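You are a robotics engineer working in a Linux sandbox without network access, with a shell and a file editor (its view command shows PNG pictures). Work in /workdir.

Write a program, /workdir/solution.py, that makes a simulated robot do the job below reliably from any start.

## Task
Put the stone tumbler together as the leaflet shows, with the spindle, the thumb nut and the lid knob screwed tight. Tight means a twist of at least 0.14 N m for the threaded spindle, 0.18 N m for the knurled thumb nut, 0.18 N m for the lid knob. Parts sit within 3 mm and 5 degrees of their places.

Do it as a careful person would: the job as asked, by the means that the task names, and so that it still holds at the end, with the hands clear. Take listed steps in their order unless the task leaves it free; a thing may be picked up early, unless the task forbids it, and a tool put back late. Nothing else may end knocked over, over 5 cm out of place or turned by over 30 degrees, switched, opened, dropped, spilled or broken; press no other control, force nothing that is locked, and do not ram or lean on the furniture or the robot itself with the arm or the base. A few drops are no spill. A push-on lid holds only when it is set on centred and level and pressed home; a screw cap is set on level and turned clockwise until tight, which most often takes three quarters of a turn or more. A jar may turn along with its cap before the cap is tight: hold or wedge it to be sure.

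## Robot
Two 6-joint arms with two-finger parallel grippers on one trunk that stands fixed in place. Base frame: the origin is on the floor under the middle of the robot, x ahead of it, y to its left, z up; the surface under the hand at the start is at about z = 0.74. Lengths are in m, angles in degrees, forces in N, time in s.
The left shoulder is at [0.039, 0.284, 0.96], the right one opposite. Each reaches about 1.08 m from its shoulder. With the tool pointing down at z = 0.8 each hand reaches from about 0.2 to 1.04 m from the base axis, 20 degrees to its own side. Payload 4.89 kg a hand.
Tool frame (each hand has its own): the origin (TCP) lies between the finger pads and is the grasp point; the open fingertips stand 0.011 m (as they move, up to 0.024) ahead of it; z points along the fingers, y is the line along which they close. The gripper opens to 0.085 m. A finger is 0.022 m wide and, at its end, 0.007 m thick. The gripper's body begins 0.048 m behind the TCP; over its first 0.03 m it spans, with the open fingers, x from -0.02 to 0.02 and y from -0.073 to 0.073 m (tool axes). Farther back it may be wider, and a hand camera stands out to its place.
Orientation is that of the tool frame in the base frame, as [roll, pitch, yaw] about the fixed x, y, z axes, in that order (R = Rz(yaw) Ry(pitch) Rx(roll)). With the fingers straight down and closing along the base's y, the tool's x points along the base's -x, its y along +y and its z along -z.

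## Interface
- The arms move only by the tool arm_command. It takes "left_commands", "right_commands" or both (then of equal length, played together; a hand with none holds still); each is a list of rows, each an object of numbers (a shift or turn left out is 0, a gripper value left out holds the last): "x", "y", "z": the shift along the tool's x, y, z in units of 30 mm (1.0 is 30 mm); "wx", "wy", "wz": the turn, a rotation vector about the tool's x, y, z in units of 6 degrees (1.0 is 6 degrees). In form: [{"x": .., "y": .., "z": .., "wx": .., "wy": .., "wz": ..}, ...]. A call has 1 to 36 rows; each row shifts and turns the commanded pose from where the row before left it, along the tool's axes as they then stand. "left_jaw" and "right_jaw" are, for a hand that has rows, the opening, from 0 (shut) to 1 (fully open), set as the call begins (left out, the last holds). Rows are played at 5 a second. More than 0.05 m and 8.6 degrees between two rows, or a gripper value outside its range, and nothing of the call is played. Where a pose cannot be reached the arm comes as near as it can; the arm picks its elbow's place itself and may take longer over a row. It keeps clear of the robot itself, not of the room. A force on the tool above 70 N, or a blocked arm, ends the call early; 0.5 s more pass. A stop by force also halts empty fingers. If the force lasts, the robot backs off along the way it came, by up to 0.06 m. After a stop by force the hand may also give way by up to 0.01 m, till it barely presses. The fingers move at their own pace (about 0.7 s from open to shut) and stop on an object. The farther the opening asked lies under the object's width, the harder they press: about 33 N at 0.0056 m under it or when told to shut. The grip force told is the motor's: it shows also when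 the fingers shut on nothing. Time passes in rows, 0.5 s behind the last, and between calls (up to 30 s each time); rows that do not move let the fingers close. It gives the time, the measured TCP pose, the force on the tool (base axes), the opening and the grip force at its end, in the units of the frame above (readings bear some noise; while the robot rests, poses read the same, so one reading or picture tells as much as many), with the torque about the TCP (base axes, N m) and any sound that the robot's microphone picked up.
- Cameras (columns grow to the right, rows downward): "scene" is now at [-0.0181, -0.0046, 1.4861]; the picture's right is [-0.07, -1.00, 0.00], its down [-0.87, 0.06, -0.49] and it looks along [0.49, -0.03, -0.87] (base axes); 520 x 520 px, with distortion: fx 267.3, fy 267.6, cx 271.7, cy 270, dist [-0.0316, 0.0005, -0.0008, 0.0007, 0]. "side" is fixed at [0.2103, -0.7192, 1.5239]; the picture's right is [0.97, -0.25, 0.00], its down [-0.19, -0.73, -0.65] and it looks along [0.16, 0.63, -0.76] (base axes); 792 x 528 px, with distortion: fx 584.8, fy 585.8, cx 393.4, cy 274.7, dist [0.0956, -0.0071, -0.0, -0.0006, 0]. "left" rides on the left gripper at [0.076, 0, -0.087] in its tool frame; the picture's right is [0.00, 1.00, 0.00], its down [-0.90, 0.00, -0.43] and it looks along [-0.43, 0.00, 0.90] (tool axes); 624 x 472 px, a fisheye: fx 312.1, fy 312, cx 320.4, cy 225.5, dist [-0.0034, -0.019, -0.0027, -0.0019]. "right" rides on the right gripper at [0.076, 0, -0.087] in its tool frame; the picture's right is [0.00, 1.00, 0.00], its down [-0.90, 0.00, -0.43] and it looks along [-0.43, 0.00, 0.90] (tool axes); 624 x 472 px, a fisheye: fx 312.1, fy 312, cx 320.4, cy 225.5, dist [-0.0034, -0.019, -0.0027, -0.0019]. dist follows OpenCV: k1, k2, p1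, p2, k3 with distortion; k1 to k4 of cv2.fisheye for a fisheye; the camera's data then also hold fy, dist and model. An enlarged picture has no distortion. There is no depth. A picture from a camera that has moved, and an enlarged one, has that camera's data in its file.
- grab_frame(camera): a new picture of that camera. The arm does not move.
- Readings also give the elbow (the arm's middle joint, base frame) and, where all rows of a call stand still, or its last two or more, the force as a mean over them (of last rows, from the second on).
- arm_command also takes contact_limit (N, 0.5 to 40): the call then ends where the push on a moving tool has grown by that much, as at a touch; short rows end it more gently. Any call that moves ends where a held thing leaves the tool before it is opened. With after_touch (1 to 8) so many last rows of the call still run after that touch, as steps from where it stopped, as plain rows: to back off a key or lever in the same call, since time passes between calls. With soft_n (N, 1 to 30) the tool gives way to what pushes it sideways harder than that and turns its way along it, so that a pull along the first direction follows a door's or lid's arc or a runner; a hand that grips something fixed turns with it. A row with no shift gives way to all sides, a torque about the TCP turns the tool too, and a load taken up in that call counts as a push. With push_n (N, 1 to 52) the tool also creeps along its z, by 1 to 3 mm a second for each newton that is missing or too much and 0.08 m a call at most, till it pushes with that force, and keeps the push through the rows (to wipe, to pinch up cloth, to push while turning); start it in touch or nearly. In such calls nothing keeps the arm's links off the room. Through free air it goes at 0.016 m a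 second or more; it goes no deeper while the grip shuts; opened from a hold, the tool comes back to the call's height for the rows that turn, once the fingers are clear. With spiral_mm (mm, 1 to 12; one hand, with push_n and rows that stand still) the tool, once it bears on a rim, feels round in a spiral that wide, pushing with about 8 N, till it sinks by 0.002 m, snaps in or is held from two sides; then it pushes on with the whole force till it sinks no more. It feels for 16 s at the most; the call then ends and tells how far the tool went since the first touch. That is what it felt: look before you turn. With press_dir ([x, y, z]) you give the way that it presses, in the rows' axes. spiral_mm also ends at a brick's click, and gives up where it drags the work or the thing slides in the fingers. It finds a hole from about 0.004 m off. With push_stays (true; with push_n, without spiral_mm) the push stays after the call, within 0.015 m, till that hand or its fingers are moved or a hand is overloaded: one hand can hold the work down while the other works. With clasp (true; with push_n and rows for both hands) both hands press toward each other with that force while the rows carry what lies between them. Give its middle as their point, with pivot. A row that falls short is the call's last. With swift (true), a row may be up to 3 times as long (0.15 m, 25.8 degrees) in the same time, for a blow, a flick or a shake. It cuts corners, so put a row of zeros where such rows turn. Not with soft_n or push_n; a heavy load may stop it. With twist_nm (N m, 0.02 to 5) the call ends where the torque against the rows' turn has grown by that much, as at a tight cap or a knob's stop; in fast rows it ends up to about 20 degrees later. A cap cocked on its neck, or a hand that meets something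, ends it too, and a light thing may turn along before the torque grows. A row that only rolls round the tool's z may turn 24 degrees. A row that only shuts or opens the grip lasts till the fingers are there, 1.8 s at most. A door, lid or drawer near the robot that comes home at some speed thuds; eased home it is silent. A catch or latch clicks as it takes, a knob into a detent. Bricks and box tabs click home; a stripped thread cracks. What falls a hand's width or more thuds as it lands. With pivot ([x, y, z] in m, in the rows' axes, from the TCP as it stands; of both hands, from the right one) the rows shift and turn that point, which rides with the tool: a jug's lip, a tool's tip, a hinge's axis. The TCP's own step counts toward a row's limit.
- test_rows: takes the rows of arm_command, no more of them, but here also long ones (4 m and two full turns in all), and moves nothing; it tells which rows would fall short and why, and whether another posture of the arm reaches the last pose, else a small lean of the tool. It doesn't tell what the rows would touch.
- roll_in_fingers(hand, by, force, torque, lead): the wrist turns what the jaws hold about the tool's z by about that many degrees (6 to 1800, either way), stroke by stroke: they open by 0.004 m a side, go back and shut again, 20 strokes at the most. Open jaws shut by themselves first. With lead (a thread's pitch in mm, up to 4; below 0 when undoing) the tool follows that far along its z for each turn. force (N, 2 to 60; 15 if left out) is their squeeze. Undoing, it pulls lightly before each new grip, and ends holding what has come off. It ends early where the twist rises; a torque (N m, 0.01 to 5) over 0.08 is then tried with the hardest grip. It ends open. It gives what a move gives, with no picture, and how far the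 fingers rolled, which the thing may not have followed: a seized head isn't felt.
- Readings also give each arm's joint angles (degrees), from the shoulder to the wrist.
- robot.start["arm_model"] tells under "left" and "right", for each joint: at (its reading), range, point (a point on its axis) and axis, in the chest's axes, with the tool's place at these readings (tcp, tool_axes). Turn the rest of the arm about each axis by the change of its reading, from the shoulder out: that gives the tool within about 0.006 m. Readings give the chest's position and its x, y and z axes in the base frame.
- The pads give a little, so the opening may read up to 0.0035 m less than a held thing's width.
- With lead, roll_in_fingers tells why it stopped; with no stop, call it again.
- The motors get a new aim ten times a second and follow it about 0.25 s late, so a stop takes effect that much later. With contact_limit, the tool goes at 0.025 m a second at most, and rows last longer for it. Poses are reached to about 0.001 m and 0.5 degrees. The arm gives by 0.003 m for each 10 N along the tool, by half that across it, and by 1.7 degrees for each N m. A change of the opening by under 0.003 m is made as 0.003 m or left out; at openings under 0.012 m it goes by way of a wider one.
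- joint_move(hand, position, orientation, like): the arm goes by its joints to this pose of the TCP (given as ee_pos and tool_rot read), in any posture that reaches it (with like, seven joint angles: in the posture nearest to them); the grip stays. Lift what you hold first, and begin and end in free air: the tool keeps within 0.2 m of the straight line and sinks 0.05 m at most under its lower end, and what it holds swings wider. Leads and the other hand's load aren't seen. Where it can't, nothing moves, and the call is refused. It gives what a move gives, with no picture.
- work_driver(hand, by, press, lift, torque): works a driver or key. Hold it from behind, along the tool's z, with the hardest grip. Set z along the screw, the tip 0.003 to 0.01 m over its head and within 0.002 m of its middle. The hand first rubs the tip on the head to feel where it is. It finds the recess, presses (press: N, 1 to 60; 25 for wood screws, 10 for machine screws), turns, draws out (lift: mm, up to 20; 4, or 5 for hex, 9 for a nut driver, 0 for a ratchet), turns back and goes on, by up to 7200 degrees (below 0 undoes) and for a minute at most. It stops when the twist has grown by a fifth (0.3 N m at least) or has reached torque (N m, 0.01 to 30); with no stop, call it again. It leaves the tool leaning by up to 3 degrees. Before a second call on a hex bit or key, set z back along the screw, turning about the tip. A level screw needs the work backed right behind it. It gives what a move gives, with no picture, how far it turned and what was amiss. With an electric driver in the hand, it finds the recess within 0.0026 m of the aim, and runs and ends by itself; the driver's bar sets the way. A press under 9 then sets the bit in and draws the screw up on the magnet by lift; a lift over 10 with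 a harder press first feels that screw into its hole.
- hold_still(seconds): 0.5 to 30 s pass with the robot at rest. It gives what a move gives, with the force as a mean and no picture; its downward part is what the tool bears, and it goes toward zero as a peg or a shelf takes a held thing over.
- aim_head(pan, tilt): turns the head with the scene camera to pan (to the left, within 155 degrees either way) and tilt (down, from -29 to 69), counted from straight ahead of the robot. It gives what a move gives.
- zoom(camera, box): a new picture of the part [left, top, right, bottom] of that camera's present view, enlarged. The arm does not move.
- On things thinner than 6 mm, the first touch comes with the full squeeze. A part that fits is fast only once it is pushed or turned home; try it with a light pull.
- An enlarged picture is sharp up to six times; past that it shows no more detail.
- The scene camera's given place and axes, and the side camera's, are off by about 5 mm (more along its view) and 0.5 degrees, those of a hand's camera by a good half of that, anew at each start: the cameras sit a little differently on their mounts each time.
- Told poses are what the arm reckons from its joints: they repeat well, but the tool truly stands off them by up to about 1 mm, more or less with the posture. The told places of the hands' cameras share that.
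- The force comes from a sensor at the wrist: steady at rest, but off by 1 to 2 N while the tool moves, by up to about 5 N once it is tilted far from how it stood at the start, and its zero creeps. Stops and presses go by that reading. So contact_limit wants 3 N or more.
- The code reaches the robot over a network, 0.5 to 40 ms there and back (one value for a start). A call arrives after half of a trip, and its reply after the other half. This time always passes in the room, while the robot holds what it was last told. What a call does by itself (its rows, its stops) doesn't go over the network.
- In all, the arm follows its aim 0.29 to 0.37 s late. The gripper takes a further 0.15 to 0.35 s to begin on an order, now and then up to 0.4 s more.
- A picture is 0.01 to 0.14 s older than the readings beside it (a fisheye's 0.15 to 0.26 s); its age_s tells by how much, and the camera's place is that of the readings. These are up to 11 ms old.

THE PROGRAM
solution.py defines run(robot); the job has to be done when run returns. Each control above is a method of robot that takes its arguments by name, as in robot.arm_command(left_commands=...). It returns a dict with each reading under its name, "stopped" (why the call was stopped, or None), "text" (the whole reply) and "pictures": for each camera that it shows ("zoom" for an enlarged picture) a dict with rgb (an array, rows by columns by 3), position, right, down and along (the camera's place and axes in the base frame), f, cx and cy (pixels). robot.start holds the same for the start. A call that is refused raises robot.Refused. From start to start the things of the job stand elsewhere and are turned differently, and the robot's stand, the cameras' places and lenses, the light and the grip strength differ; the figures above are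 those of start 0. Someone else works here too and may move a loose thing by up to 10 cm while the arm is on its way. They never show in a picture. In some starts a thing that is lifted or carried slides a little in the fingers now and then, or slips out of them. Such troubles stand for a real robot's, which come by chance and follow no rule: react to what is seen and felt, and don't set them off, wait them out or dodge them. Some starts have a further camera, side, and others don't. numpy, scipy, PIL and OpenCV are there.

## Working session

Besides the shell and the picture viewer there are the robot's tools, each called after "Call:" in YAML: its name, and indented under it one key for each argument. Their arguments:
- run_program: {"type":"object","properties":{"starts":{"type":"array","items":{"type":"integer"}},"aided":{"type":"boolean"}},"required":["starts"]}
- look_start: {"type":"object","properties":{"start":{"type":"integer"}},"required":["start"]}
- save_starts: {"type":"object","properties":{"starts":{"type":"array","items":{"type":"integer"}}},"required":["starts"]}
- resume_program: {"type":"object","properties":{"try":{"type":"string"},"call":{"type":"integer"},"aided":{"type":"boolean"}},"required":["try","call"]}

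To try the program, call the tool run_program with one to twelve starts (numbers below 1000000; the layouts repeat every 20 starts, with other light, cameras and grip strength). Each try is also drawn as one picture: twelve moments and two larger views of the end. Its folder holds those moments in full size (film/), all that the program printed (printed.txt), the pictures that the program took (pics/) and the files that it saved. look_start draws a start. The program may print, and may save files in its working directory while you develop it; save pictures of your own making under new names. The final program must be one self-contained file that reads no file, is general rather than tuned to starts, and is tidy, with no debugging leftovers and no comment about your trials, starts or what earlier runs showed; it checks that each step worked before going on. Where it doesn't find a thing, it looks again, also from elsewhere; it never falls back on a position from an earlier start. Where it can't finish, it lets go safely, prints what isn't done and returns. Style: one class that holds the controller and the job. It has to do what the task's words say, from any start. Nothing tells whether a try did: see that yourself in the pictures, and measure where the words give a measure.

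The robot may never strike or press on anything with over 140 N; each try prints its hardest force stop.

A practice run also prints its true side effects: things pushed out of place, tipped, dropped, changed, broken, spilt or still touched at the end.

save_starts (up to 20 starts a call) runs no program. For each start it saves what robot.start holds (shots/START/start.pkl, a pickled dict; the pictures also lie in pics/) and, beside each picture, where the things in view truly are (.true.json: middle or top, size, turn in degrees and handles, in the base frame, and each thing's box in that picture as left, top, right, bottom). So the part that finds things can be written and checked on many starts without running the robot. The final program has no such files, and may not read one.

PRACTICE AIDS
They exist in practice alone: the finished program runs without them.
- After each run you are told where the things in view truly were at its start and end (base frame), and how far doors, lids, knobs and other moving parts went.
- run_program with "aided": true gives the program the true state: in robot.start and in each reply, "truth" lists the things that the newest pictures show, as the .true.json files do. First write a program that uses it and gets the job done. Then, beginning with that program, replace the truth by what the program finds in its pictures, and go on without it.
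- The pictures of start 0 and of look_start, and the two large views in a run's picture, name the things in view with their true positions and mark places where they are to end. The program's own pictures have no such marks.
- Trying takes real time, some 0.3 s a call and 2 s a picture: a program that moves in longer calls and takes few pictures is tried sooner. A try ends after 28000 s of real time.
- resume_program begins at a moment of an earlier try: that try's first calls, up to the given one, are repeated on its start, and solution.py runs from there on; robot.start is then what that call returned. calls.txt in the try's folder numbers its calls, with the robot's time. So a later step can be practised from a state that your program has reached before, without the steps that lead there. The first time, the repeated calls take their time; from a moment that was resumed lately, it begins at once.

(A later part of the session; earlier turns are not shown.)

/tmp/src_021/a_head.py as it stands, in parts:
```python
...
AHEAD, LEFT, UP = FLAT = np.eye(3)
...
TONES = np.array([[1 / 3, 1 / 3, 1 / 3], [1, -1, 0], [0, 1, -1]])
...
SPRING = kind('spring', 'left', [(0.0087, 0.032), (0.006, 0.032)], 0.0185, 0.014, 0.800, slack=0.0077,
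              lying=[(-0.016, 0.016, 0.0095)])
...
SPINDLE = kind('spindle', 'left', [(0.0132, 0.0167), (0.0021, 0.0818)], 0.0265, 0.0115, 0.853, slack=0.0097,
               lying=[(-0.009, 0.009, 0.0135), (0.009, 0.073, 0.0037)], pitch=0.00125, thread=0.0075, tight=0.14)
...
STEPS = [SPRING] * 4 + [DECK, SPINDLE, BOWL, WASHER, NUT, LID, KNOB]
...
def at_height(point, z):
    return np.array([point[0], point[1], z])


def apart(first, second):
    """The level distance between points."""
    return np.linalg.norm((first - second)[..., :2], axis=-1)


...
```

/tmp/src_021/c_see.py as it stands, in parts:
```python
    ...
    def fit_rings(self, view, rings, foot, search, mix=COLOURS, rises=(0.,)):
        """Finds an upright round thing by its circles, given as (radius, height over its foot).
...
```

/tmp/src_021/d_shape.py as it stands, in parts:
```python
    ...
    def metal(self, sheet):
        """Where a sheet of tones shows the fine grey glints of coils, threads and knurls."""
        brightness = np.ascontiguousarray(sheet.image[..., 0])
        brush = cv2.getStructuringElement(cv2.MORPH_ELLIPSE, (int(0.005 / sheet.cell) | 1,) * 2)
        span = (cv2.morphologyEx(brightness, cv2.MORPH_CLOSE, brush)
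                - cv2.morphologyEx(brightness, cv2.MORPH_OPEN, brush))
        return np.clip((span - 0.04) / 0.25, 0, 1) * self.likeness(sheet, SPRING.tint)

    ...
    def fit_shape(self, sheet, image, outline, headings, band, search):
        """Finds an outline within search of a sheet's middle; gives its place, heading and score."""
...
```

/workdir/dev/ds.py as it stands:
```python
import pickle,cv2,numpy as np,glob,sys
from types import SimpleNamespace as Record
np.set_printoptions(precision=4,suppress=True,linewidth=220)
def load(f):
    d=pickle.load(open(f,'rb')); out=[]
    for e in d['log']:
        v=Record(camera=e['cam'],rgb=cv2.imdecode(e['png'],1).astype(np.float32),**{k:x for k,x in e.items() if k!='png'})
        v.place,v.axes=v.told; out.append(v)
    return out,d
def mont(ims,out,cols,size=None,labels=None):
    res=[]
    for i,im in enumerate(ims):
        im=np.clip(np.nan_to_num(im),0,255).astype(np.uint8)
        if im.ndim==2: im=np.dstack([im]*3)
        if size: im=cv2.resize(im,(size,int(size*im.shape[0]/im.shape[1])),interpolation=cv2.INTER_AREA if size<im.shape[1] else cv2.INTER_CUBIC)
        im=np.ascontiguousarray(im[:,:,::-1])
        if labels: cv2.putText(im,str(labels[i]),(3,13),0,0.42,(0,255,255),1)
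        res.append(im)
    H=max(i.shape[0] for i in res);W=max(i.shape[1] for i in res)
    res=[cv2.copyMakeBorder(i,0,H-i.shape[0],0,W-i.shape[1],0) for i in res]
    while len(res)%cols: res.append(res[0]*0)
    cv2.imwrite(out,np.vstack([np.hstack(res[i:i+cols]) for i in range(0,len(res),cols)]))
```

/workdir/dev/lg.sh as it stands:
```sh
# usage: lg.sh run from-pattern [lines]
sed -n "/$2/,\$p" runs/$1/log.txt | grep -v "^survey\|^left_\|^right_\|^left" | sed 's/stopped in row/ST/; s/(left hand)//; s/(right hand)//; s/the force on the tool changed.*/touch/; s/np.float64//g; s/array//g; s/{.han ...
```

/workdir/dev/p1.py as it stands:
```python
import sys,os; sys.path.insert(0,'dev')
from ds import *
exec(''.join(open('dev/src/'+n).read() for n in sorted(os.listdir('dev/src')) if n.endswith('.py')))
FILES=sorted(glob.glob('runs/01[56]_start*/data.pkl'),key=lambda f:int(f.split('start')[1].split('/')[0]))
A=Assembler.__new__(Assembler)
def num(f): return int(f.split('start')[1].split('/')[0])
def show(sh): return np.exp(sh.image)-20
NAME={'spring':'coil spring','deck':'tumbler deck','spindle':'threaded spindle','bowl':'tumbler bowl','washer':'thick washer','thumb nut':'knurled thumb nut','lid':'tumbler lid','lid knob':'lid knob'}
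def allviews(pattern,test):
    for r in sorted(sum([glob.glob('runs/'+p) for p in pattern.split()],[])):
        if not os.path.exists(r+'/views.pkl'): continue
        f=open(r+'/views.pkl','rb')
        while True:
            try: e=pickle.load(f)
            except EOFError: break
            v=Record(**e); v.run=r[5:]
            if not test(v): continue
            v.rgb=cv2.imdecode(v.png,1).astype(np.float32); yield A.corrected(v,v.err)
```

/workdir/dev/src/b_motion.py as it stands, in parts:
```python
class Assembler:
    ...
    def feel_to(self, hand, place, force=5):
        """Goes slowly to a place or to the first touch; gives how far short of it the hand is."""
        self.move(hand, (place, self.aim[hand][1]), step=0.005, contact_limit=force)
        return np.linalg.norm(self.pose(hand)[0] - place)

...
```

Call:
run_program:
  starts: [3,4,7,8,16,17,18,19,26,32]
  aided: true

```text
start 3: the program ran to its end; ended at 1066 s after 485 calls; force stops 0; side effects: none; picture: runs/022_start3/film.png
truly, at the start (base frame, m): tumbler base middle [0.564, -0.041, 0.775], turned -94.0 degrees; coil spring middle [0.543, 0.302, 0.756], turned -58.0 degrees; coil spring middle [0.564, 0.115, 0.765], turned 39.0 degrees; coil spring middle [0.576, 0.197, 0.765], turned 86.0 degrees; coil spring middle [0.499, 0.266, 0.765], turned 21.0 degrees; tumbler deck middle [0.694, 0.231, 0.771], turned -10.0 degrees; tumbler bowl middle [0.561, -0.235, 0.783], turned 91.0 degrees; thick washer middle [0.544, -0.375, 0.753], turned 46.0 degrees; tumbler lid middle [0.715, -0.312, 0.757], turned 91.0 degrees; threaded spindle middle [0.483, 0.207, 0.758], turned 149.0 degrees; knurled thumb nut middle [0.604, -0.354, 0.755], turned -45.0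 degrees; lid knob middle [0.702, -0.191, 0.759], turned -140.0 degrees; bowl board middle [0.638, -0.273, 0.746], turned -89.0 degrees; deck board middle [0.612, 0.176, 0.746], turned -91.0 degrees; tumbler leaflet middle [0.914, -0.007, 0.873], turned -88.0 degrees
truly, at the end (base frame, m): tumbler base middle [0.564, -0.041, 0.775], turned -94.0 degrees; coil spring middle [0.605, -0.007, 0.816], turned -72.0 degrees; coil spring middle [0.523, -0.075, 0.816], turned 38.0 degrees; coil spring middle [0.598, -0.082, 0.816], turned 85.0 degrees; coil spring middle [0.529, 0.0, 0.816], turned 18.0 degrees; tumbler deck middle [0.564, -0.041, 0.844], turned -6.0 degrees; tumbler bowl middle [0.564, -0.042, 0.871], turned 92.0 degrees; thick washer middle [0.564, -0.042, 0.887], turned 136.0 degrees; tumbler lid middle [0.564, -0.04, 0.914], turned 91.0 degrees; threaded spindle middle [0.564, -0.041, 0.894], turned -104.0 degrees; knurled thumb nut middle [0.564, -0.041, 0.898], turned -84.0 degrees; lid knob middle [0.564, -0.041, 0.932], turned -109.0 degrees; deck board middle [0.612, 0.176, 0.746], turned -91.0 degrees; bowl board middle [0.638, -0.273, 0.746], turned -89.0 degrees
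Trouble: the fingers did not close on the spring.
The tumbler is put together.
placed 11 t 1066.4

start 4: the program ran to its end; ended at 1046 s after 464 calls; force stops 0; side effects: none; picture: runs/022_start4/film.png
truly, at the start (base frame, m): tumbler base middle [0.612, 0.011, 0.775], turned -85.0 degrees; coil spring middle [0.524, 0.335, 0.765], turned 170.0 degrees; coil spring middle [0.489, 0.165, 0.765], turned 21.0 degrees; coil spring middle [0.445, 0.368, 0.756], turned -132.0 degrees; coil spring middle [0.461, 0.29, 0.765], turned -95.0 degrees; tumbler deck middle [0.628, 0.219, 0.771], turned -93.0 degrees; tumbler bowl middle [0.449, -0.18, 0.783], turned 90.0 degrees; thick washer middle [0.49, -0.319, 0.753], turned 89.0 degrees; tumbler lid middle [0.601, -0.26, 0.757], turned 90.0 degrees; threaded spindle middle [0.371, 0.288, 0.754], turned -130.0 degrees; knurled thumb nut middle [0.409, -0.364, 0.746], turned 2.0 degrees; lid knob middle [0.658, -0.159, 0.759], turned 6.0 degrees; bowl board middle [0.525, -0.22, 0.746], turned -90.0 degrees; tumbler leaflet middle [0.826, 0.003, 0.873], turned -89.0 degrees; deck board middle [0.536, 0.238, 0.746], turned -90.0 degrees
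truly, at the end (base frame, m): tumbler base middle [0.612, 0.011, 0.775], turned -85.0 degrees; coil spring middle [0.647, 0.052, 0.816], turned 162.0 degrees; coil spring middle [0.571, 0.046, 0.816], turned 26.0 degrees; coil spring middle [0.577, -0.03, 0.816], turned -132.0 degrees; coil spring middle [0.652, -0.024, 0.816], turned -95.0 degrees; tumbler deck middle [0.612, 0.011, 0.844], turned -86.0 degrees; tumbler bowl middle [0.612, 0.012, 0.871], turned 89.0 degrees; thick washer middle [0.612, 0.01, 0.887], turned 177.0 degrees; tumbler lid middle [0.611, 0.01, 0.914], turned 90.0 degrees; threaded spindle middle [0.612, 0.011, 0.894], turned 175.0 degrees; knurled thumb nut middle [0.612, 0.011, 0.898], turned 79.0 degrees; lid knob middle [0.612, 0.011, 0.932], turned -27.0 degrees; bowl board middle [0.525, -0.22, 0.746], turned -90.0 degrees; deck board middle [0.536, 0.238, 0.746], turned -90.0 degrees
The tumbler is put together.
placed 11 t 1045.9

start 7: the program ran to its end; ended at 972 s after 465 calls; force stops 0; side effects: none; picture: runs/022_start7/film.png
truly, at the start (base frame, m): tumbler base middle [0.434, -0.085, 0.775], turned 99.0 degrees; coil spring middle [0.387, 0.237, 0.765], turned -55.0 degrees; coil spring middle [0.482, 0.266, 0.756], turned 113.0 degrees; coil spring middle [0.447, 0.06, 0.765], turned -67.0 degrees; coil spring middle [0.344, 0.081, 0.765], turned 108.0 degrees; tumbler deck middle [0.571, 0.122, 0.771], turned -7.0 degrees; tumbler bowl middle [0.404, -0.281, 0.783], turned 91.0 degrees; thick washer middle [0.37, -0.419, 0.753], turned 91.0 degrees; tumbler lid middle [0.557, -0.359, 0.757], turned 91.0 degrees; threaded spindle middle [0.413, 0.142, 0.758], turned 94.0 degrees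; knurled thumb nut middle [0.433, -0.403, 0.755], turned 91.0 degrees; lid knob middle [0.552, -0.234, 0.759], turned 10.0 degrees; deck board middle [0.475, 0.14, 0.746], turned -90.0 degrees; bowl board middle [0.48, -0.32, 0.746], turned -89.0 degrees; tumbler leaflet middle [0.775, -0.138, 0.873], turned -94.0 degrees
truly, at the end (base frame, m): tumbler base middle [0.434, -0.085, 0.775], turned 99.0 degrees; coil spring middle [0.403, -0.129, 0.816], turned -59.0 degrees; coil spring middle [0.391, -0.053, 0.816], turned 121.0 degrees; coil spring middle [0.466, -0.042, 0.816], turned -60.0 degrees; coil spring middle [0.478, -0.117, 0.816], turned 120.0 degrees; tumbler deck middle [0.434, -0.085, 0.844], turned 8.0 degrees; tumbler bowl middle [0.434, -0.085, 0.871], turned 91.0 degrees; thick washer middle [0.434, -0.086, 0.887], turned 180.0 degrees; tumbler lid middle [0.435, -0.086, 0.914], turned 90.0 degrees; threaded spindle middle [0.434, -0.085, 0.894], turned -167.0 degrees; knurled thumb nut middle [0.434, -0.085, 0.898], turned 142.0 degrees; lid knob middle [0.434, -0.085, 0.932], turned 36.0 degrees; bowl board middle [0.48, -0.32, 0.746], turned -89.0 degrees; deck board middle [0.475, 0.14, 0.746], turned -90.0 degrees
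The tumbler is put together.
placed 11 t 971.7

start 8: the program ran to its end; ended at 512 s after 304 calls; force stops 0; side effects: none; picture: runs/022_start8/film.png
truly, at the start (base frame, m): tumbler base middle [0.586, -0.074, 0.775], turned -95.0 degrees; coil spring middle [0.478, 0.168, 0.765], turned -119.0 degrees; coil spring middle [0.5, 0.119, 0.765], turned 4.0 degrees; coil spring middle [0.396, 0.184, 0.765], turned 125.0 degrees; coil spring middle [0.356, 0.132, 0.756], turned -107.0 degrees; tumbler deck middle [0.601, 0.246, 0.771], turned 102.0 degrees; tumbler bowl middle [0.444, -0.28, 0.783], turned 88.0 degrees; thick washer middle [0.404, -0.401, 0.753], turned 88.0 degrees; tumbler lid middle [0.593, -0.366, 0.757], turned 88.0 degrees; threaded spindle middle [0.457, 0.257, 0.758], turned 65.0 degrees; knurled thumb nut middle [0.468, -0.403, 0.755], turned 88.0 degrees; lid knob middle [0.59, -0.255, 0.759], turned 151.0 degrees; bowl board middle [0.519, -0.323, 0.746], turned -92.0 degrees; deck board middle [0.52, 0.171, 0.746], turned -90.0 degrees
truly, at the end (base frame, m): tumbler base middle [0.586, -0.074, 0.775], turned -95.0 degrees; coil spring middle [0.544, -0.108, 0.816], turned -111.0 degrees; coil spring middle [0.627, -0.039, 0.816], turned 4.0 degrees; coil spring middle [0.43, 0.183, 0.758], turned 165.0 degrees; coil spring middle [0.552, -0.033, 0.816], turned -112.0 degrees; tumbler deck middle [0.601, 0.246, 0.771], turned 102.0 degrees; tumbler bowl middle [0.444, -0.28, 0.783], turned 88.0 degrees; thick washer middle [0.404, -0.401, 0.753], turned 88.0 degrees; tumbler lid middle [0.593, -0.366, 0.757], turned 88.0 degrees; threaded spindle middle [0.457, 0.257, 0.758], turned 65.0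 degrees; knurled thumb nut middle [0.468, -0.403, 0.755], turned 88.0 degrees; lid knob middle [0.59, -0.255, 0.759], turned 151.0 degrees; bowl board middle [0.519, -0.323, 0.746], turned -92.0 degrees; deck board middle [0.52, 0.171, 0.746], turned -90.0 degrees
Trouble: the spring left the fingers.
Trouble: no spring was found that can be gripped.
Trouble: no spring was found that can be gripped.
Trouble: no spring was found that can be gripped.
Trouble: no spring was found that can be gripped.
Trouble: no spring was found that can be gripped.
Trouble: no spring was found that can be gripped.
Trouble: no spring was found that can be gripped.
Not done: spring, deck, spindle, bowl, washer, thumb nut, lid, lid knob.
placed 3 t 512.2

start 16: the program ran to its end; ended at 1183 s after 539 calls; force stops 0; side effects: none; picture: runs/022_start16/film.png
truly, at the start (base frame, m): tumbler base middle [0.502, -0.084, 0.775], turned -98.0 degrees; coil spring middle [0.258, 0.066, 0.756], turned -156.0 degrees; coil spring middle [0.387, 0.135, 0.765], turned 116.0 degrees; coil spring middle [0.359, 0.059, 0.765], turned -178.0 degrees; coil spring middle [0.297, 0.116, 0.765], turned 145.0 degrees; tumbler deck middle [0.515, 0.13, 0.771], turned -157.0 degrees; tumbler bowl middle [0.338, -0.274, 0.783], turned 88.0 degrees; thick washer middle [0.298, -0.394, 0.753], turned 88.0 degrees; tumbler lid middle [0.487, -0.359, 0.757], turned 88.0 degrees; threaded spindle middle [0.318, 0.216, 0.758], turned -18.0 degrees; knurled thumb nut middle [0.349, -0.381, 0.755], turned -79.0 degrees; lid knob middle [0.515, -0.237, 0.759], turned 88.0 degrees; tumbler leaflet middle [0.72, -0.091, 0.873], turned -88.0 degrees; bowl board middle [0.413,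 -0.316, 0.746], turned -92.0 degrees; deck board middle [0.425, 0.14, 0.746], turned -90.0 degrees
truly, at the end (base frame, m): tumbler base middle [0.502, -0.084, 0.775], turned -98.0 degrees; coil spring middle [0.546, -0.052, 0.816], turned -159.0 degrees; coil spring middle [0.459, -0.116, 0.816], turned 114.0 degrees; coil spring middle [0.47, -0.041, 0.816], turned -167.0 degrees; coil spring middle [0.534, -0.128, 0.816], turned 160.0 degrees; tumbler deck middle [0.502, -0.084, 0.844], turned 170.0 degrees; tumbler bowl middle [0.502, -0.084, 0.871], turned 87.0 degrees; thick washer middle [0.503, -0.084, 0.887], turned 87.0 degrees; tumbler lid middle [0.503, -0.085, 0.914], turned 87.0 degrees; threaded spindle middle [0.502, -0.084, 0.894], turned -140.0 degrees; knurled thumb nut middle [0.502, -0.084, 0.898], turned -87.0 degrees; lid knob middle [0.502, -0.084, 0.932], turned 2.0 degrees; bowl board middle [0.413, -0.316, 0.746], turned -92.0 degrees; deck board middle [0.425, 0.14, 0.746], turned -90.0 degrees
Trouble: the spring would not go into its place.
Trouble: the spring would not go into its place.
The tumbler is put together.
placed 11 t 1182.5

start 17: the program ran to its end; ended at 544 s after 316 calls; force stops 0; side effects: none; picture: runs/022_start17/film.png
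truly, at the start (base frame, m): tumbler base middle [0.451, -0.036, 0.775], turned 167.0 degrees; coil spring middle [0.283, 0.172, 0.765], turned -137.0 degrees; coil spring middle [0.26, 0.292, 0.765], turned 51.0 degrees; coil spring middle [0.407, 0.12, 0.765], turned 22.0 degrees; coil spring middle [0.41, 0.182, 0.765], turned -6.0 degrees; tumbler deck middle [0.503, 0.254, 0.771], turned 176.0 degrees; tumbler bowl middle [0.337, -0.23, 0.783], turned 90.0 degrees; thick washer middle [0.312, -0.366, 0.753], turned -110.0 degrees; tumbler lid middle [0.488, -0.311, 0.757], turned 90.0 degrees; threaded spindle middle [0.35, 0.241, 0.758], turned -142.0 degrees; knurled thumb nut middle [0.364, -0.353, 0.755], turned 90.0 degrees; lid knob middle [0.541, -0.209, 0.759], turned 7.0 degrees; tumbler leaflet middle [0.693, -0.014, 0.873], turned -91.0 degrees; deck board middle [0.403, 0.219, 0.746], turned -88.0 degrees; bowl board middle [0.413, -0.271, 0.746], turned -90.0 degrees
truly, at the end (base frame, m): tumbler base middle [0.451, -0.036, 0.775], turned 167.0 degrees; coil spring middle [0.497, -0.008, 0.816], turned -138.0 degrees; coil spring middle [0.288, 0.195, 0.758], turned -88.0 degrees; coil spring middle [0.423, 0.01, 0.816], turned 22.0 degrees; coil spring middle [0.405, -0.064, 0.816], turned 4.0 degrees; tumbler deck middle [0.503, 0.254, 0.771], turned 176.0 degrees; tumbler bowl middle [0.337, -0.23, 0.783], turned 90.0 degrees; thick washer middle [0.312, -0.366, 0.753], turned -110.0 degrees; tumbler lid middle [0.488, -0.311, 0.757], turned 90.0 degrees; threaded spindle middle [0.351, 0.24, 0.758], turned -98.0 degrees; knurled thumb nut middle [0.364, -0.353, 0.755], turned 90.0 degrees; lid knob middle [0.541, -0.209, 0.759],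 turned 7.0 degrees; deck board middle [0.403, 0.219, 0.746], turned -88.0 degrees; bowl board middle [0.413, -0.271, 0.746], turned -90.0 degrees
Trouble: no spring was found that can be gripped.
Trouble: no spring was found that can be gripped.
Trouble: no spring was found that can be gripped.
Trouble: no spring was found that can be gripped.
Trouble: no spring was found that can be gripped.
Trouble: no spring was found that can be gripped.
Trouble: no spring was found that can be gripped.
Trouble: no spring was found that can be gripped.
Not done: spring, deck, spindle, bowl, washer, thumb nut, lid, lid knob.
placed 3 t 544.5

start 18: the program ran to its end; ended at 1057 s after 493 calls; force stops 0; side effects: none; picture: runs/022_start18/film.png
truly, at the start (base frame, m): tumbler base middle [0.447, 0.011, 0.775], turned -93.0 degrees; coil spring middle [0.357, 0.335, 0.756], turned -2.0 degrees; coil spring middle [0.425, 0.159, 0.765], turned 89.0 degrees; coil spring middle [0.579, 0.312, 0.765], turned -125.0 degrees; coil spring middle [0.463, 0.215, 0.765], turned -84.0 degrees; tumbler deck middle [0.621, 0.203, 0.771], turned 173.0 degrees; tumbler bowl middle [0.449, -0.18, 0.783], turned 90.0 degrees; thick washer middle [0.38, -0.363, 0.744], turned -14.0 degrees; tumbler lid middle [0.601, -0.26, 0.757], turned 90.0 degrees; threaded spindle middle [0.52, 0.164, 0.759], turned -63.0 degrees; knurled thumb nut middle [0.465, -0.31, 0.755], turned -22.0 degrees; lid knob middle [0.625, -0.138, 0.759], turned 90.0 degrees; deck board middle [0.525, 0.24, 0.746], turned -90.0 degrees; bowl board middle [0.525, -0.22, 0.746], turned -90.0 degrees; tumbler leaflet middle [0.824, 0.042, 0.873], turned -87.0 degrees
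truly, at the end (base frame, m): tumbler base middle [0.447, 0.011, 0.775], turned -93.0 degrees; coil spring middle [0.487, 0.047, 0.816], turned -3.0 degrees; coil spring middle [0.412, 0.052, 0.816], turned 88.0 degrees; coil spring middle [0.406, -0.024, 0.816], turned -121.0 degrees; coil spring middle [0.482, -0.029, 0.816], turned -72.0 degrees; tumbler deck middle [0.447, 0.011, 0.844], turned 175.0 degrees; tumbler bowl middle [0.446, 0.012, 0.871], turned 89.0 degrees; thick washer middle [0.446, 0.011, 0.887], turned 68.0 degrees; tumbler lid middle [0.447, 0.011, 0.914], turned 90.0 degrees; threaded spindle middle [0.447, 0.011, 0.894], turned 148.0 degrees; knurled thumb nut middle [0.447, 0.011, 0.898], turned 56.0 degrees; lid knob middle [0.447, 0.011, 0.932], turned 126.0 degrees; bowl board middle [0.525, -0.22, 0.746], turned -90.0 degrees; deck board middle [0.525, 0.24, 0.746], turned -90.0 degrees
Trouble: the bowl left the fingers.
The tumbler is put together.
placed 11 t 1057.0

start 19: the program ran to its end; ended at 1041 s after 472 calls; force stops 0; side effects: none; picture: runs/022_start19/film.png
truly, at the start (base frame, m): tumbler base middle [0.502, 0.065, 0.775], turned -92.0 degrees; coil spring middle [0.495, 0.301, 0.765], turned 62.0 degrees; coil spring middle [0.39, 0.37, 0.765], turned 129.0 degrees; coil spring middle [0.46, 0.338, 0.765], turned 92.0 degrees; coil spring middle [0.46, 0.4, 0.765], turned -8.0 degrees; tumbler deck middle [0.595, 0.282, 0.771], turned -92.0 degrees; tumbler bowl middle [0.446, -0.152, 0.783], turned 96.0 degrees; thick washer middle [0.505, -0.328, 0.744], turned -113.0 degrees; tumbler lid middle [0.605, -0.217, 0.757], turned 96.0 degrees; threaded spindle middle [0.466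, 0.224, 0.759], turned -83.0 degrees; knurled thumb nut middle [0.503, -0.27, 0.755], turned 29.0 degrees; lid knob middle [0.606, -0.073, 0.759], turned 120.0 degrees; deck board middle [0.527, 0.304, 0.746], turned -92.0 degrees; bowl board middle [0.525, -0.185, 0.746], turned -84.0 degrees; tumbler leaflet middle [0.822, 0.076, 0.873], turned -92.0 degrees
truly, at the end (base frame, m): tumbler base middle [0.502, 0.065, 0.775], turned -92.0 degrees; coil spring middle [0.466, 0.105, 0.816], turned 66.0 degrees; coil spring middle [0.463, 0.029, 0.816], turned 125.0 degrees; coil spring middle [0.539, 0.026, 0.816], turned 91.0 degrees; coil spring middle [0.542, 0.102, 0.816], turned -8.0 degrees; tumbler deck middle [0.503, 0.065, 0.844], turned -93.0 degrees; tumbler bowl middle [0.503, 0.066, 0.871], turned 96.0 degrees; thick washer middle [0.503, 0.066, 0.887], turned -34.0 degrees; tumbler lid middle [0.502, 0.066, 0.914], turned 96.0 degrees; threaded spindle middle [0.503, 0.065, 0.894], turned 149.0 degrees; knurled thumb nut middle [0.503, 0.065, 0.898], turned 68.0 degrees; lid knob middle [0.503, 0.065, 0.932], turned 99.0 degrees; bowl board middle [0.525, -0.185, 0.746], turned -84.0 degrees; deck board middle [0.527, 0.304, 0.746], turned -92.0 degrees
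The tumbler is put together.
placed 11 t 1041.3

start 26: the program ran to its end; ended at 1099 s after 507 calls; force stops 0; side effects: none; picture: runs/022_start26/film.png
truly, at the start (base frame, m): tumbler base middle [0.492, 0.02, 0.775], turned -95.0 degrees; coil spring middle [0.433, 0.367, 0.756], turned 157.0 degrees; coil spring middle [0.257, 0.185, 0.756], turned 130.0 degrees; coil spring middle [0.391, 0.23, 0.765], turned -91.0 degrees; coil spring middle [0.317, 0.305, 0.765], turned -43.0 degrees; tumbler deck middle [0.493, 0.22, 0.771], turned -90.0 degrees; tumbler bowl middle [0.334, -0.18, 0.783], turned 92.0 degrees; thick washer middle [0.301, -0.289, 0.753], turned 71.0 degrees; tumbler lid middle [0.488, -0.256, 0.757], turned 92.0 degrees; threaded spindle middle [0.375, 0.301, 0.758], turned 75.0 degrees; knurled thumb nut middle [0.436, -0.127, 0.755], turned -50.0 degrees; lid knob middle [0.487, -0.13, 0.759], turned 2.0 degrees; tumbler leaflet middle [0.709, 0.023, 0.873], turned -94.0 degrees; deck board middle [0.425, 0.24, 0.746], turned -90.0 degrees; bowl board middle [0.411, -0.218, 0.746], turned -88.0 degrees
truly, at the end (base frame, m): tumbler base middle [0.492, 0.02, 0.775], turned -95.0 degrees; coil spring middle [0.526, -0.022, 0.816], turned 157.0 degrees; coil spring middle [0.45, -0.014, 0.816], turned 129.0 degrees; coil spring middle [0.458, 0.061, 0.816], turned -118.0 degrees; coil spring middle [0.534, 0.054, 0.816], turned -43.0 degrees; tumbler deck middle [0.492, 0.02, 0.844], turned -96.0 degrees; tumbler bowl middle [0.492, 0.02, 0.871], turned 91.0 degrees; thick washer middle [0.491, 0.019, 0.887], turned 67.0 degrees; tumbler lid middle [0.491, 0.021, 0.914], turned 91.0 degrees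; threaded spindle middle [0.492, 0.02, 0.894], turned 56.0 degrees; knurled thumb nut middle [0.492, 0.02, 0.898], turned -11.0 degrees; lid knob middle [0.492, 0.02, 0.932], turned -100.0 degrees; bowl board middle [0.411, -0.218, 0.746], turned -88.0 degrees; deck board middle [0.425, 0.24, 0.746], turned -90.0 degrees
The tumbler is put together.
placed 11 t 1099.4

start 32: the program ran to its end; ended at 1072 s after 494 calls; force stops 0; side effects: none; picture: runs/022_start32/film.png
truly, at the start (base frame, m): tumbler base middle [0.48, -0.096, 0.775], turned -90.0 degrees; coil spring middle [0.337, 0.117, 0.765], turned -75.0 degrees; coil spring middle [0.383, 0.175, 0.765], turned -82.0 degrees; coil spring middle [0.373, 0.075, 0.765], turned -88.0 degrees; coil spring middle [0.412, 0.135, 0.765], turned 54.0 degrees; tumbler deck middle [0.56, 0.142, 0.771], turned -100.0 degrees; tumbler bowl middle [0.403, -0.278, 0.783], turned 88.0 degrees; thick washer middle [0.34, -0.386, 0.753], turned 173.0 degrees; tumbler lid middle [0.552, -0.363, 0.757], turned 88.0 degrees; threaded spindle middle [0.453, 0.262, 0.758], turned 71.0 degrees; knurled thumb nut middle [0.445, -0.39, 0.755], turned -85.0 degrees; lid knob middle [0.552, -0.229, 0.759], turned -176.0 degrees; bowl board middle [0.477, -0.321, 0.746], turned -92.0 degrees; tumbler leaflet middle [0.765, -0.097, 0.873], turned -89.0 degrees; deck board middle [0.462, 0.163, 0.746], turned -96.0 degrees
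truly, at the end (base frame, m): tumbler base middle [0.48, -0.096, 0.775], turned -90.0 degrees; coil spring middle [0.518, -0.134, 0.816], turned -66.0 degrees; coil spring middle [0.442, -0.058, 0.816], turned -81.0 degrees; coil spring middle [0.518, -0.058, 0.816], turned -86.0 degrees; coil spring middle [0.442, -0.134, 0.816], turned 51.0 degrees; tumbler deck middle [0.48, -0.096, 0.844], turned -91.0 degrees; tumbler bowl middle [0.48, -0.096, 0.871], turned 87.0 degrees; thick washer middle [0.48, -0.097, 0.887], turned 170.0 degrees; tumbler lid middle [0.481, -0.096, 0.914], turned 88.0 degrees; threaded spindle middle [0.48, -0.096, 0.894], turned -142.0 degrees; knurled thumb nut middle [0.48, -0.096, 0.898], turned -87.0 degrees; lid knob middle [0.48, -0.096, 0.932], turned 73.0 degrees; deck board middle [0.462, 0.162, 0.746], turned -96.0 degrees; bowl board middle [0.477, -0.321, 0.746], turned -92.0 degrees
The tumbler is put together.
placed 11 t 1071.8
```

```bash
cd /workdir; for s in 8 17; do echo == $s; grep -n "^survey\|^inspect\|^no grip\|^grip\|TROUBLE\|=== inst\|^release" runs/022_start$s/log.txt | sed 's/array//g; s/np.float64//g' | cut -c1-230 | tail -n +14 | head -32; done
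```

```text
== 8
74:survey [('deck', [0.599, 0.246]), ('spindle', [0.482, 0.239]), ('spring', [0.395, 0.184])]
76:inspect spring (([0.396 , 0.1835, 0.749 ]), None) truth ([0.396, 0.184, 0.765], 0)
77:grip fit yaw 0 tilt 0 room 0.0152
82:TROUBLE the spring left the fingers
83:=== install spring call 97 t 176.8
87:survey []
89:survey [('deck', [0.599, 0.246]), ('spindle', [0.482, 0.24]), ('spring', [0.429, 0.183])]
91:inspect spring None truth ([0.43, 0.183, 0.758], 90)
93:survey [('deck', [0.599, 0.246]), ('spindle', [0.483, 0.237]), ('spring', [0.43, 0.188])]
95:inspect spring None truth ([0.43, 0.183, 0.758], 90)
97:survey [('spindle', [0.426, 0.172]), ('spring', [0.43, 0.196])]
99:inspect spring None truth ([0.43, 0.183, 0.758], 90)
102:survey [('bowl', [0.443, -0.281]), ('lid', [0.591, -0.366]), ('lid knob', [0.588, -0.256]), ('thumb nut', [0.466, -0.403]), ('washer', [0.402, -0.4])]
104:survey [('lid', [0.592, -0.367]), ('lid knob', [0.588, -0.257]), ('thumb nut', [0.466, -0.404]), ('washer', [0.403, -0.402])]
105:TROUBLE no spring was found that can be gripped
106:=== install spring call 128 t 221.6
109:survey [('deck', [0.599, 0.246]), ('spindle', [0.481, 0.24]), ('spring', [0.427, 0.178])]
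111:inspect spring None truth ([0.43, 0.183, 0.758], 90)
113:survey [('deck', [0.599, 0.246]), ('spindle', [0.483, 0.237]), ('spring', [0.429, 0.183])]
115:inspect spring None truth ([0.43, 0.183, 0.758], 90)
117:survey [('spindle', [0.426, 0.171]), ('spring', [0.43, 0.195])]
119:inspect spring None truth ([0.43, 0.183, 0.758], 90)
122:survey [('bowl', [0.444, -0.281]), ('lid', [0.591, -0.367]), ('lid knob', [0.588, -0.256]), ('thumb nut', [0.466, -0.403]), ('washer', [0.402, -0.401])]
124:survey [('lid', [0.592, -0.367]), ('lid knob', [0.588, -0.257]), ('thumb nut', [0.466, -0.404]), ('washer', [0.403, -0.402])]
125:TROUBLE no spring was found that can be gripped
126:=== install spring call 154 t 262.6
131:survey []
133:survey [('deck', [0.599, 0.246]), ('spindle', [0.481, 0.24]), ('spring', [0.427, 0.178])]
135:inspect spring None truth ([0.43, 0.183, 0.758], 90)
137:survey [('deck', [0.599, 0.246]), ('spindle', [0.483, 0.237]), ('spring', [0.429, 0.182])]
139:inspect spring None truth ([0.43, 0.183, 0.758], 90)
141:survey [('spindle', [0.426, 0.172]), ('spring', [0.43, 0.196])]
== 17
69:=== install spring call 85 t 154.9
71:survey [('deck', [0.502, 0.253]), ('spindle', [0.377, 0.259]), ('spring', [0.288, 0.195]), ('spring', [0.413, 0.18])]
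73:inspect spring None truth ([0.288, 0.195, 0.758], 90)
75:inspect spring (([0.4099, 0.1819, 0.749 ]), None) truth ([0.41, 0.182, 0.765], 0)
76:grip fit yaw -10 tilt 0 room 0.0164
89:=== install spring call 107 t 190.2
91:survey [('deck', [0.502, 0.253]), ('spindle', [0.378, 0.259]), ('spring', [0.288, 0.196])]
93:inspect spring None truth ([0.288, 0.195, 0.758], 90)
95:survey [('deck', [0.502, 0.253]), ('spindle', [0.377, 0.257]), ('spring', [0.287, 0.196])]
97:inspect spring None truth ([0.288, 0.195, 0.758], 90)
99:survey [('spindle', [0.288, 0.191])]
102:survey [('bowl', [0.337, -0.23]), ('lid', [0.488, -0.312]), ('lid knob', [0.54, -0.209]), ('thumb nut', [0.363, -0.352]), ('washer', [0.312, -0.366])]
104:survey [('bowl', [0.337, -0.231]), ('lid', [0.488, -0.312]), ('lid knob', [0.539, -0.21]), ('thumb nut', [0.363, -0.353]), ('washer', [0.311, -0.367])]
105:TROUBLE no spring was found that can be gripped
106:=== install spring call 129 t 225.5
111:survey []
113:survey [('deck', [0.502, 0.253]), ('spindle', [0.377, 0.259]), ('spring', [0.287, 0.196])]
115:inspect spring None truth ([0.288, 0.195, 0.758], 90)
117:survey [('deck', [0.501, 0.254]), ('spindle', [0.377, 0.257]), ('spring', [0.287, 0.196])]
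119:inspect spring None truth ([0.288, 0.195, 0.758], 90)
121:survey [('spindle', [0.289, 0.192])]
124:survey [('bowl', [0.337, -0.231]), ('lid', [0.487, -0.312]), ('lid knob', [0.539, -0.21]), ('thumb nut', [0.363, -0.353]), ('washer', [0.311, -0.366])]
126:survey [('bowl', [0.337, -0.231]), ('lid', [0.488, -0.312]), ('lid knob', [0.539, -0.21]), ('thumb nut', [0.363, -0.353]), ('washer', [0.311, -0.367])]
127:TROUBLE no spring was found that can be gripped
128:=== install spring call 158 t 275.3
131:survey [('deck', [0.501, 0.253]), ('spindle', [0.377, 0.259]), ('spring', [0.285, 0.195])]
133:inspect spring None truth ([0.288, 0.195, 0.758], 90)
135:survey [('deck', [0.501, 0.253]), ('spindle', [0.377, 0.257]), ('spring', [0.284, 0.196])]
137:inspect spring None truth ([0.288, 0.195, 0.758], 90)
139:survey [('spindle', [0.288, 0.191])]
142:survey [('bowl', [0.337, -0.231]), ('lid', [0.487, -0.312]), ('lid knob', [0.539, -0.21]), ('thumb nut', [0.363, -0.352]), ('washer', [0.311, -0.366])]
144:survey [('bowl', [0.337, -0.231]), ('lid', [0.488, -0.312]), ('lid knob', [0.539, -0.21]), ('thumb nut', [0.363, -0.353]), ('washer', [0.311, -0.367])]
```

```bash
cd /workdir; grep -n "^inspect\|^no grip\|^grip\|TROUBLE\|=== inst\|^release\|short by\|^sight" runs/022_start16/log.txt | sed 's/array//g; s/np.float64//g' | cut -c1-200 | head -52
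```

```text
17:=== install spring call 28 t 55.8
22:inspect spring (([0.2584, 0.0666, 0.74  ]), None) truth ([0.258, 0.066, 0.756], 0)
23:grip fit yaw 0 tilt 0 room 0.0032
28:sight spring [ 0.5449 -0.0517  0.8   ] 0.83
31:short by -0.0004
36:=== install spring call 48 t 88.5
40:inspect spring (([0.3591, 0.0595, 0.749 ]), None) truth ([0.359, 0.059, 0.765], 0)
41:grip fit yaw 0 tilt 0 room 0.0122
46:sight spring [ 0.47   -0.0406  0.8   ] 0.83
49:short by -0.0002
54:=== install spring call 67 t 120.1
58:inspect spring (([0.387 , 0.1353, 0.749 ]), None) truth ([0.387, 0.135, 0.765], 0)
59:grip fit yaw 0 tilt 0 room 0.0456
64:sight spring [ 0.4591 -0.1158  0.8   ] 0.83
67:short by -0.0002
72:=== install spring call 86 t 152.0
76:inspect spring (([0.2971, 0.1162, 0.749 ]), None) truth ([0.297, 0.116, 0.765], 0)
77:grip fit yaw 0 tilt 0 room 0.0122
82:sight spring [ 0.534  -0.1279  0.8   ] 0.82
85:short by 0.0097
88:sight spring [ 0.5339 -0.127   0.8   ] 0.81
91:short by 0.0095
93:TROUBLE the spring would not go into its place
94:release [0.3942 0.0807 0.7874] [ 0.  0. -0.] room 0.0242
99:=== install spring call 111 t 210.5
107:inspect spring (([0.3945, 0.0804, 0.749 ]), None) truth ([0.394, 0.08, 0.765], 0)
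108:grip fit yaw 0 tilt 0 room 0.0239
113:sight spring [ 0.5342 -0.1272  0.8   ] 0.81
116:short by 0.0133
119:sight spring [ 0.5342 -0.127   0.8   ] 0.81
122:short by 0.013
124:TROUBLE the spring would not go into its place
125:release [0.3942 0.0807 0.7874] [ 0.  0. -0.] room 0.0242
131:=== install spring call 143 t 285.1
135:inspect spring (([0.394 , 0.0811, 0.749 ]), None) truth ([0.394, 0.081, 0.765], 0)
136:grip fit yaw 0 tilt 0 room 0.0245
141:sight spring [ 0.5341 -0.127   0.8   ] 0.81
144:short by -0.0
149:=== install deck call 162 t 317.0
153:inspect deck (([0.5149, 0.1301, 0.749 ]), None) truth ([0.515, 0.13, 0.771], 0)
154:grip fit yaw 0 tilt 0 room 0.0480
164:sight deck [ 0.5021 -0.0838  0.8   ] 0.74
169:short by -0.0001
177:=== install spindle call 189 t 367.5
181:inspect spindle (([0.2919, 0.2022, 0.749 ]), (28.8)) truth ([0.318, 0.216, 0.758], 99)
182:grip stand yaw 29 tilt 55 room 0.0090
186:release [0.3222 0.194  0.7762] [ 30.  20. -35.] room 0.0210
194:inspect spindle (([0.3332, 0.2   , 0.749 ]), None) truth ([0.333, 0.2, 0.79], 0)
195:grip fit yaw 0 tilt 0 room 0.0219
200:sight spindle [ 0.5027 -0.0838  0.822 ] 0.55
201:sight spindle [ 0.5027 -0.0838  0.822 ] 0.85
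206:short by 0.0078
```

```bash
cd /workdir; sed -n 76,124p runs/022_start16/log.txt | sed 's/stopped in row/ST/; s/(left hand)//; s/the force on the tool changed.*/touch/; s/np.float64//g; s/array//g; s/contact_limit/cl/; s/  */ /g' | cut -c1-190;  cat > /tmp/t9.py <<'E'
exec(open('dev/p1.py').read())
V=[];L=[]
for r,ns in(('022_start8',(100,125)),('022_start17',(85,125))):
  for v in allviews(r, lambda v: v.tag=='inspect' and ns[0]<v.n<ns[1]):
    sheet=A.sheet(v,at_height(v.centre,0.7585),0.0487,0.0005,mix=TONES); m=A.metal(sheet)
    fit=A.fit_shape(sheet,m,SPRING.lying,np.arange(0,360,6),0.004,0.015); print(v.run,v.n,fit)
    V+=[v.rgb,np.dstack([m*255]*3)]; L+=[str(v.n),'']
mont(V[:12],'my/v.png',4,300,L[:12])
E
python /tmp/t9.py
```

```text
inspect spring (([0.2971, 0.1162, 0.749 ]), None) truth ([0.297, 0.116, 0.765], 0)
grip fit yaw 0 tilt 0 room 0.0122
#94 t163 l n7 [0.2971 0.116 0.8372] [ 0. -0. -0.] F [0.3, -0.2, 1.1] Mz -0.02 w 0.0348 
#95 t168 l n18 [0.2972 0.1159 0.7873] [ 0. -0. -0.] F [0.6, 0.3, 1.2] Mz -0.02 w 0.0348 {'cl': 5} 
#96 t169 l n2 [0.2973 0.1158 0.7874] [ 0. -0. -0.] F [0.7, 0.3, 1.4] Mz -0.01 w 0.0188 
#97 t174 l n21 [ 0.6099 -0.1286 0.8915] [-0. 0. 0.] F [0.2, 0.6, -0.1] Mz -0.02 w 0.018 
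sight spring [ 0.534 -0.1279 0.8 ] 0.82
#99 t176 l n6 [ 0.5336 -0.1277 0.8797] [-0. 0. 0.] F [0.3, 0.0, 0.8] Mz -0.01 w 0.0176 
#100 t179 l n16 [ 0.534 -0.1279 0.8481] [0. 0. 0.] F [0.4, 0.3, 2.6] Mz -0.01 w 0.0176 {'cl': 5} ST 12 : touch
short by 0.0097
#101 t186 l n2 [ 0.5331 -0.127 0.8484] [-0. -0. -1.] F [1.7, -0.3, 1.6] Mz -0.01 w 0.0176 {'push_n': 8, 'spiral_mm': 3} ST 2 : it sank and bears again, or is held from two sides; the comm 
#102 t188 l n7 [ 0.6096 -0.1278 0.8928] [-0. -0. -0.] F [0.7, 0.3, 0.2] Mz -0.02 w 0.0176 
sight spring [ 0.5339 -0.127 0.8 ] 0.81
#104 t190 l n6 [ 0.5338 -0.1268 0.8802] [-0. -0. -0.] F [1.2, 0.1, 0.9] Mz -0.02 w 0.0176 
#105 t192 l n16 [ 0.5337 -0.1271 0.8479] [-0. -0. -0.] F [0.6, 0.3, 0.9] Mz -0.01 w 0.0176 {'cl': 5} ST 12 : touch
short by 0.0095
#106 t201 l n2 [ 0.5347 -0.1269 0.8478] [-0. -0. 0.] F [0.1, 0.4, 1.2] Mz -0.01 w 0.0176 {'push_n': 8, 'spiral_mm': 3} ST 2 : it sank and bears again, or is held from two sides; the comm 
TROUBLE the spring would not go into its place
release [0.3942 0.0807 0.7874] [ 0. 0. -0.] room 0.0242
#108 t205 l n17 [0.3944 0.0804 0.8125] [0. 0. 0.] F [-0.2, 0.4, 0.2] Mz 0.01 w 0.0176 
#109 t207 l n13 [0.3941 0.0802 0.7968] [0. 0. 0.] F [0.8, 0.1, 1.1] Mz 0.0 w 0.0176 {'cl': 4} ST 7 : touch
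#110 t209 l n2 [0.3941 0.0802 0.7969] [0. 0. 0.] F [0.8, 0.1, 1.5] Mz 0.0 w 0.0348 
#111 t210 l n6 [0.3943 0.0802 0.8302] [0. 0. 0.] F [0.2, 0.7, 0.4] Mz -0.03 w 0.0348 
=== install spring call 111 t 210.5
#113 t214 l n15 [ 0.5542 -0.1285 0.929 ] [-0. -0. 0.] F [0.5, 1.0, -0.1] Mz -0.02 w 0.0853 
shows spring [-3.3506 0.6416 -5.1061] 0.31 0.42
#116 t218 l n12 [ 0.4717 -0.0853 1.1626] [-0. -0. 0.] F [0.7, -0.1, 0.7] Mz -0.02 w 0.0853 
survey []
#119 t221 l n12 [0.3942 0.1393 1.1115] [-0. 0. -0.] F [1.2, -0.3, 0.6] Mz -0.01 w 0.0853 
survey [('deck', [0.514, 0.13]), ('spindle', [0.291, 0.203]), ('spring', [0.396, 0.078])]
#122 t226 l n12 [0.4715 0.0769 0.8811] [-0. 0. -0.] F [0.0, 0.3, 1.1] Mz -0.02 w 0.0853 
inspect spring (([0.3945, 0.0804, 0.749 ]), None) truth ([0.394, 0.08, 0.765], 0)
grip fit yaw 0 tilt 0 room 0.0239
#125 t228 l n7 [0.3946 0.0803 0.8371] [ 0. 0. -0.] F [1.0, 0.3, 1.4] Mz -0.02 w 0.0348 
#126 t233 l n18 [0.3948 0.0805 0.7874] [ 0. 0. -0.] F [0.4, -0.2, 1.5] Mz -0.01 w 0.0348 {'cl': 5} 
#127 t234 l n2 [0.3947 0.0805 0.7874] [ 0. 0. -0.] F [0.7, -0.4, 1.8] Mz -0.01 w 0.0176 
#128 t239 l n18 [ 0.6095 -0.1287 0.8923] [-0. -0. 0.] F [0.2, 0.4, -0.2] Mz -0.02 w 0.0176 
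sight spring [ 0.5342 -0.1272 0.8 ] 0.81
#130 t240 l n6 [ 0.534 -0.1276 0.8801] [-0. -0. 0.] F [0.6, 0.5, 0.6] Mz -0.01 w 0.0176 
#131 t243 l n16 [ 0.5344 -0.1276 0.8517] [-0. -0. 0.] F [1.1, -0.8, 1.1] Mz -0.02 w 0.0176 {'cl': 5} ST 10 : touch
short by 0.0133
#132 t250 l n2 [ 0.5337 -0.1265 0.8516] [-0. -1. -1.] F [1.1, 0.0, 0.4] Mz -0.02 w 0.0176 {'push_n': 8, 'spiral_mm': 3} ST 2 : it sank and bears again, or is held from two sides; the comm 
#133 t252 l n7 [ 0.6093 -0.1282 0.8927] [-0. -0. -0.] F [-0.2, 0.3, 0.6] Mz -0.02 w 0.0176 
sight spring [ 0.5342 -0.127 0.8 ] 0.81
#135 t254 l n6 [ 0.5344 -0.127 0.8806] [-0. -0. -0.] F [0.4, 0.9, 0.4] Mz -0.01 w 0.0176 
#136 t257 l n16 [ 0.5345 -0.1274 0.8514] [-0. -0. -0.] F [0.3, 0.2, 2.4] Mz -0.01 w 0.0176 {'cl': 5} ST 10 : touch
short by 0.013
#137 t274 l n2 [ 0.5349 -0.1256 0.85 ] [-1. -1. 1.] F [-3.5, -3.1, 8.8] Mz -0.01 w 0.0176 {'push_n': 8, 'spiral_mm': 3} 
TROUBLE the spring would not go into its place
022_start8 109 (array([0.43  , 0.1827, 0.7585]), np.float64(74.4), np.float64(0.5692012310028076))
022_start8 115 (array([0.43  , 0.1822, 0.7585]), np.float64(74.4), np.float64(0.5735563635826111))
022_start8 121 (array([0.4295, 0.1822, 0.7585]), np.float64(74.4), np.float64(0.5697764158248901))
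022_start17 91 (array([0.2883, 0.1959, 0.7585]), np.float64(2.4), np.float64(0.47919708490371704))
022_start17 94 (array([0.4133, 0.1859, 0.7585]), np.float64(48.0), np.float64(0.24816842377185822))
022_start17 113 (array([0.2883, 0.1959, 0.7585]), np.float64(2.4), np.float64(0.4733363389968872))
022_start17 119 (array([0.2883, 0.1959, 0.7585]), np.float64(1.2000000000000002), np.float64(0.4788150489330292))
```

View /workdir/my/v.png

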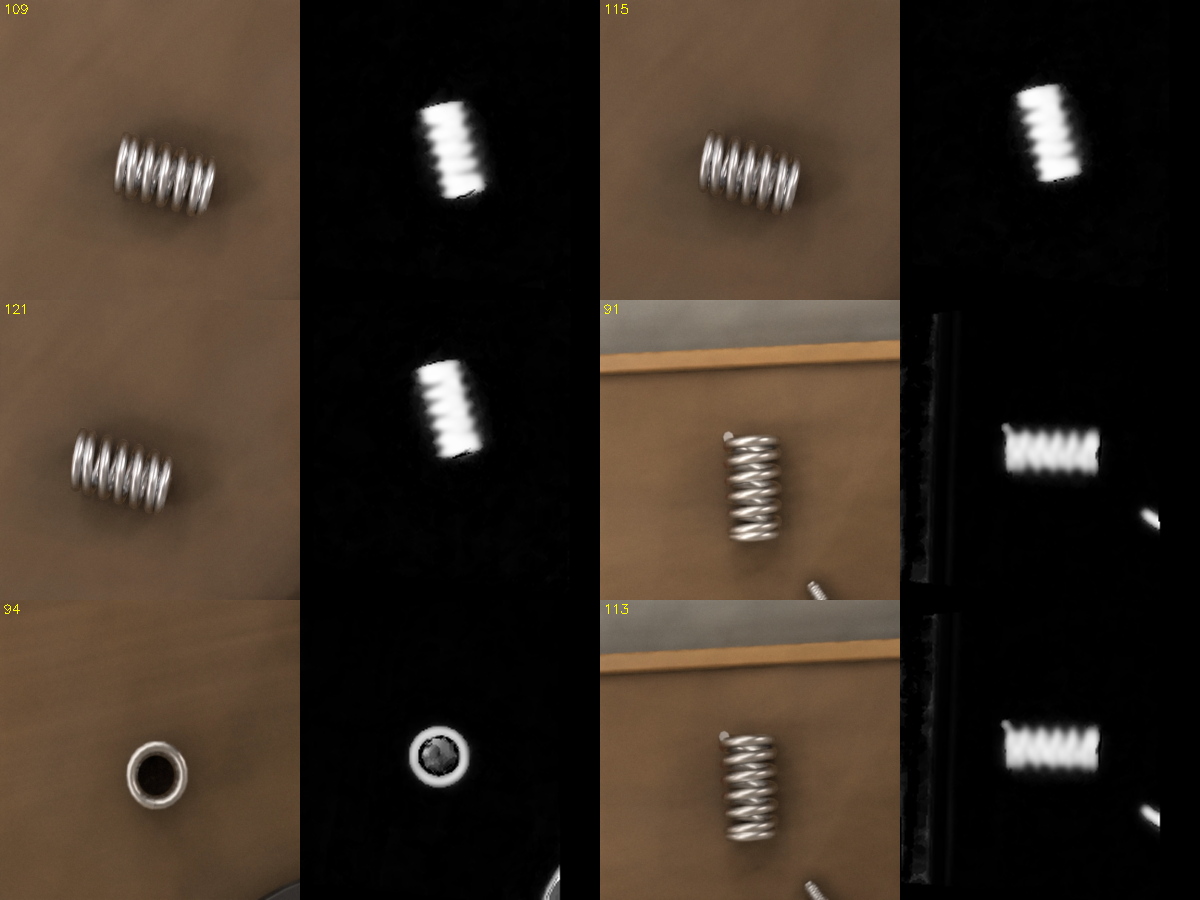

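```bash
cd /workdir; cat > /tmp/t10.py <<'E'
exec(open('dev/p1.py').read())
import collections
R=collections.defaultdict(list); n=collections.Counter()
def which(v):
    best=None
    for part in (SPRING,SPINDLE):
        for t in v.truth.get(NAME[part.name]) or []:
            d=apart(np.array(t['centre']),v.centre)
            if best is None or d<best[0]: best=(d,part,t)
    return best
def want(v):
    if v.tag!='inspect' or v.done>5 or v.done==4: return False
    b=which(v); part=STEPS[v.done]
    v.state='none' if not b or b[1] is not part or b[0]>(0.02 if part is SPRING else 0.045) else 'lying' if b[2]['tilt']>45 else 'stand'
    n[v.run,part.name,v.state]+=1
    return n[v.run,part.name,v.state]<=(1 if v.state=='stand' else 2)
for v in allviews('018* 019* 020* 021* 022*', want):
    part=STEPS[v.done]; foot=v.centre-UP*min(part.height,0.02)
    radius = 0.085 if part is SPINDLE else part.radius + 0.03
    sheet=A.sheet(v,foot+UP*part.lying[0][2],radius+.01,0.0005,mix=TONES); m=A.metal(sheet)
    s=[A.fit_shape(sheet,m,o,np.arange(0,360,6),0.004,0.015)[2] for o in ([part.lying]+[[(-.016,.016,h)] for h in (.0085,.008)] if part is SPRING else [part.lying])]
    R[part.name,v.state].append(s+[A.fit_rings(v,part.rings,foot,0.014)[1]])
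for k in sorted(R):
    a=np.array(R[k]); print(k,len(a),'min',a.min(0).round(2),'max',a.max(0).round(2))
E
time python /tmp/t10.py
```

```text
('spindle', 'lying') 48 min [0.48 0.21] max [0.65 0.45]
('spindle', 'none') 8 min [0.02 0.16] max [0.09 0.33]
('spindle', 'stand') 31 min [0.07 0.62] max [0.15 0.85]
('spring', 'lying') 16 min [0.29 0.27 0.24 0.23] max [0.82 0.83 0.8  0.97]
('spring', 'stand') 34 min [0.25 0.24 0.23 0.91] max [0.47 0.45 0.44 0.97]
real	2m27.469s
user	2m19.849s
sys	0m6.752s
```

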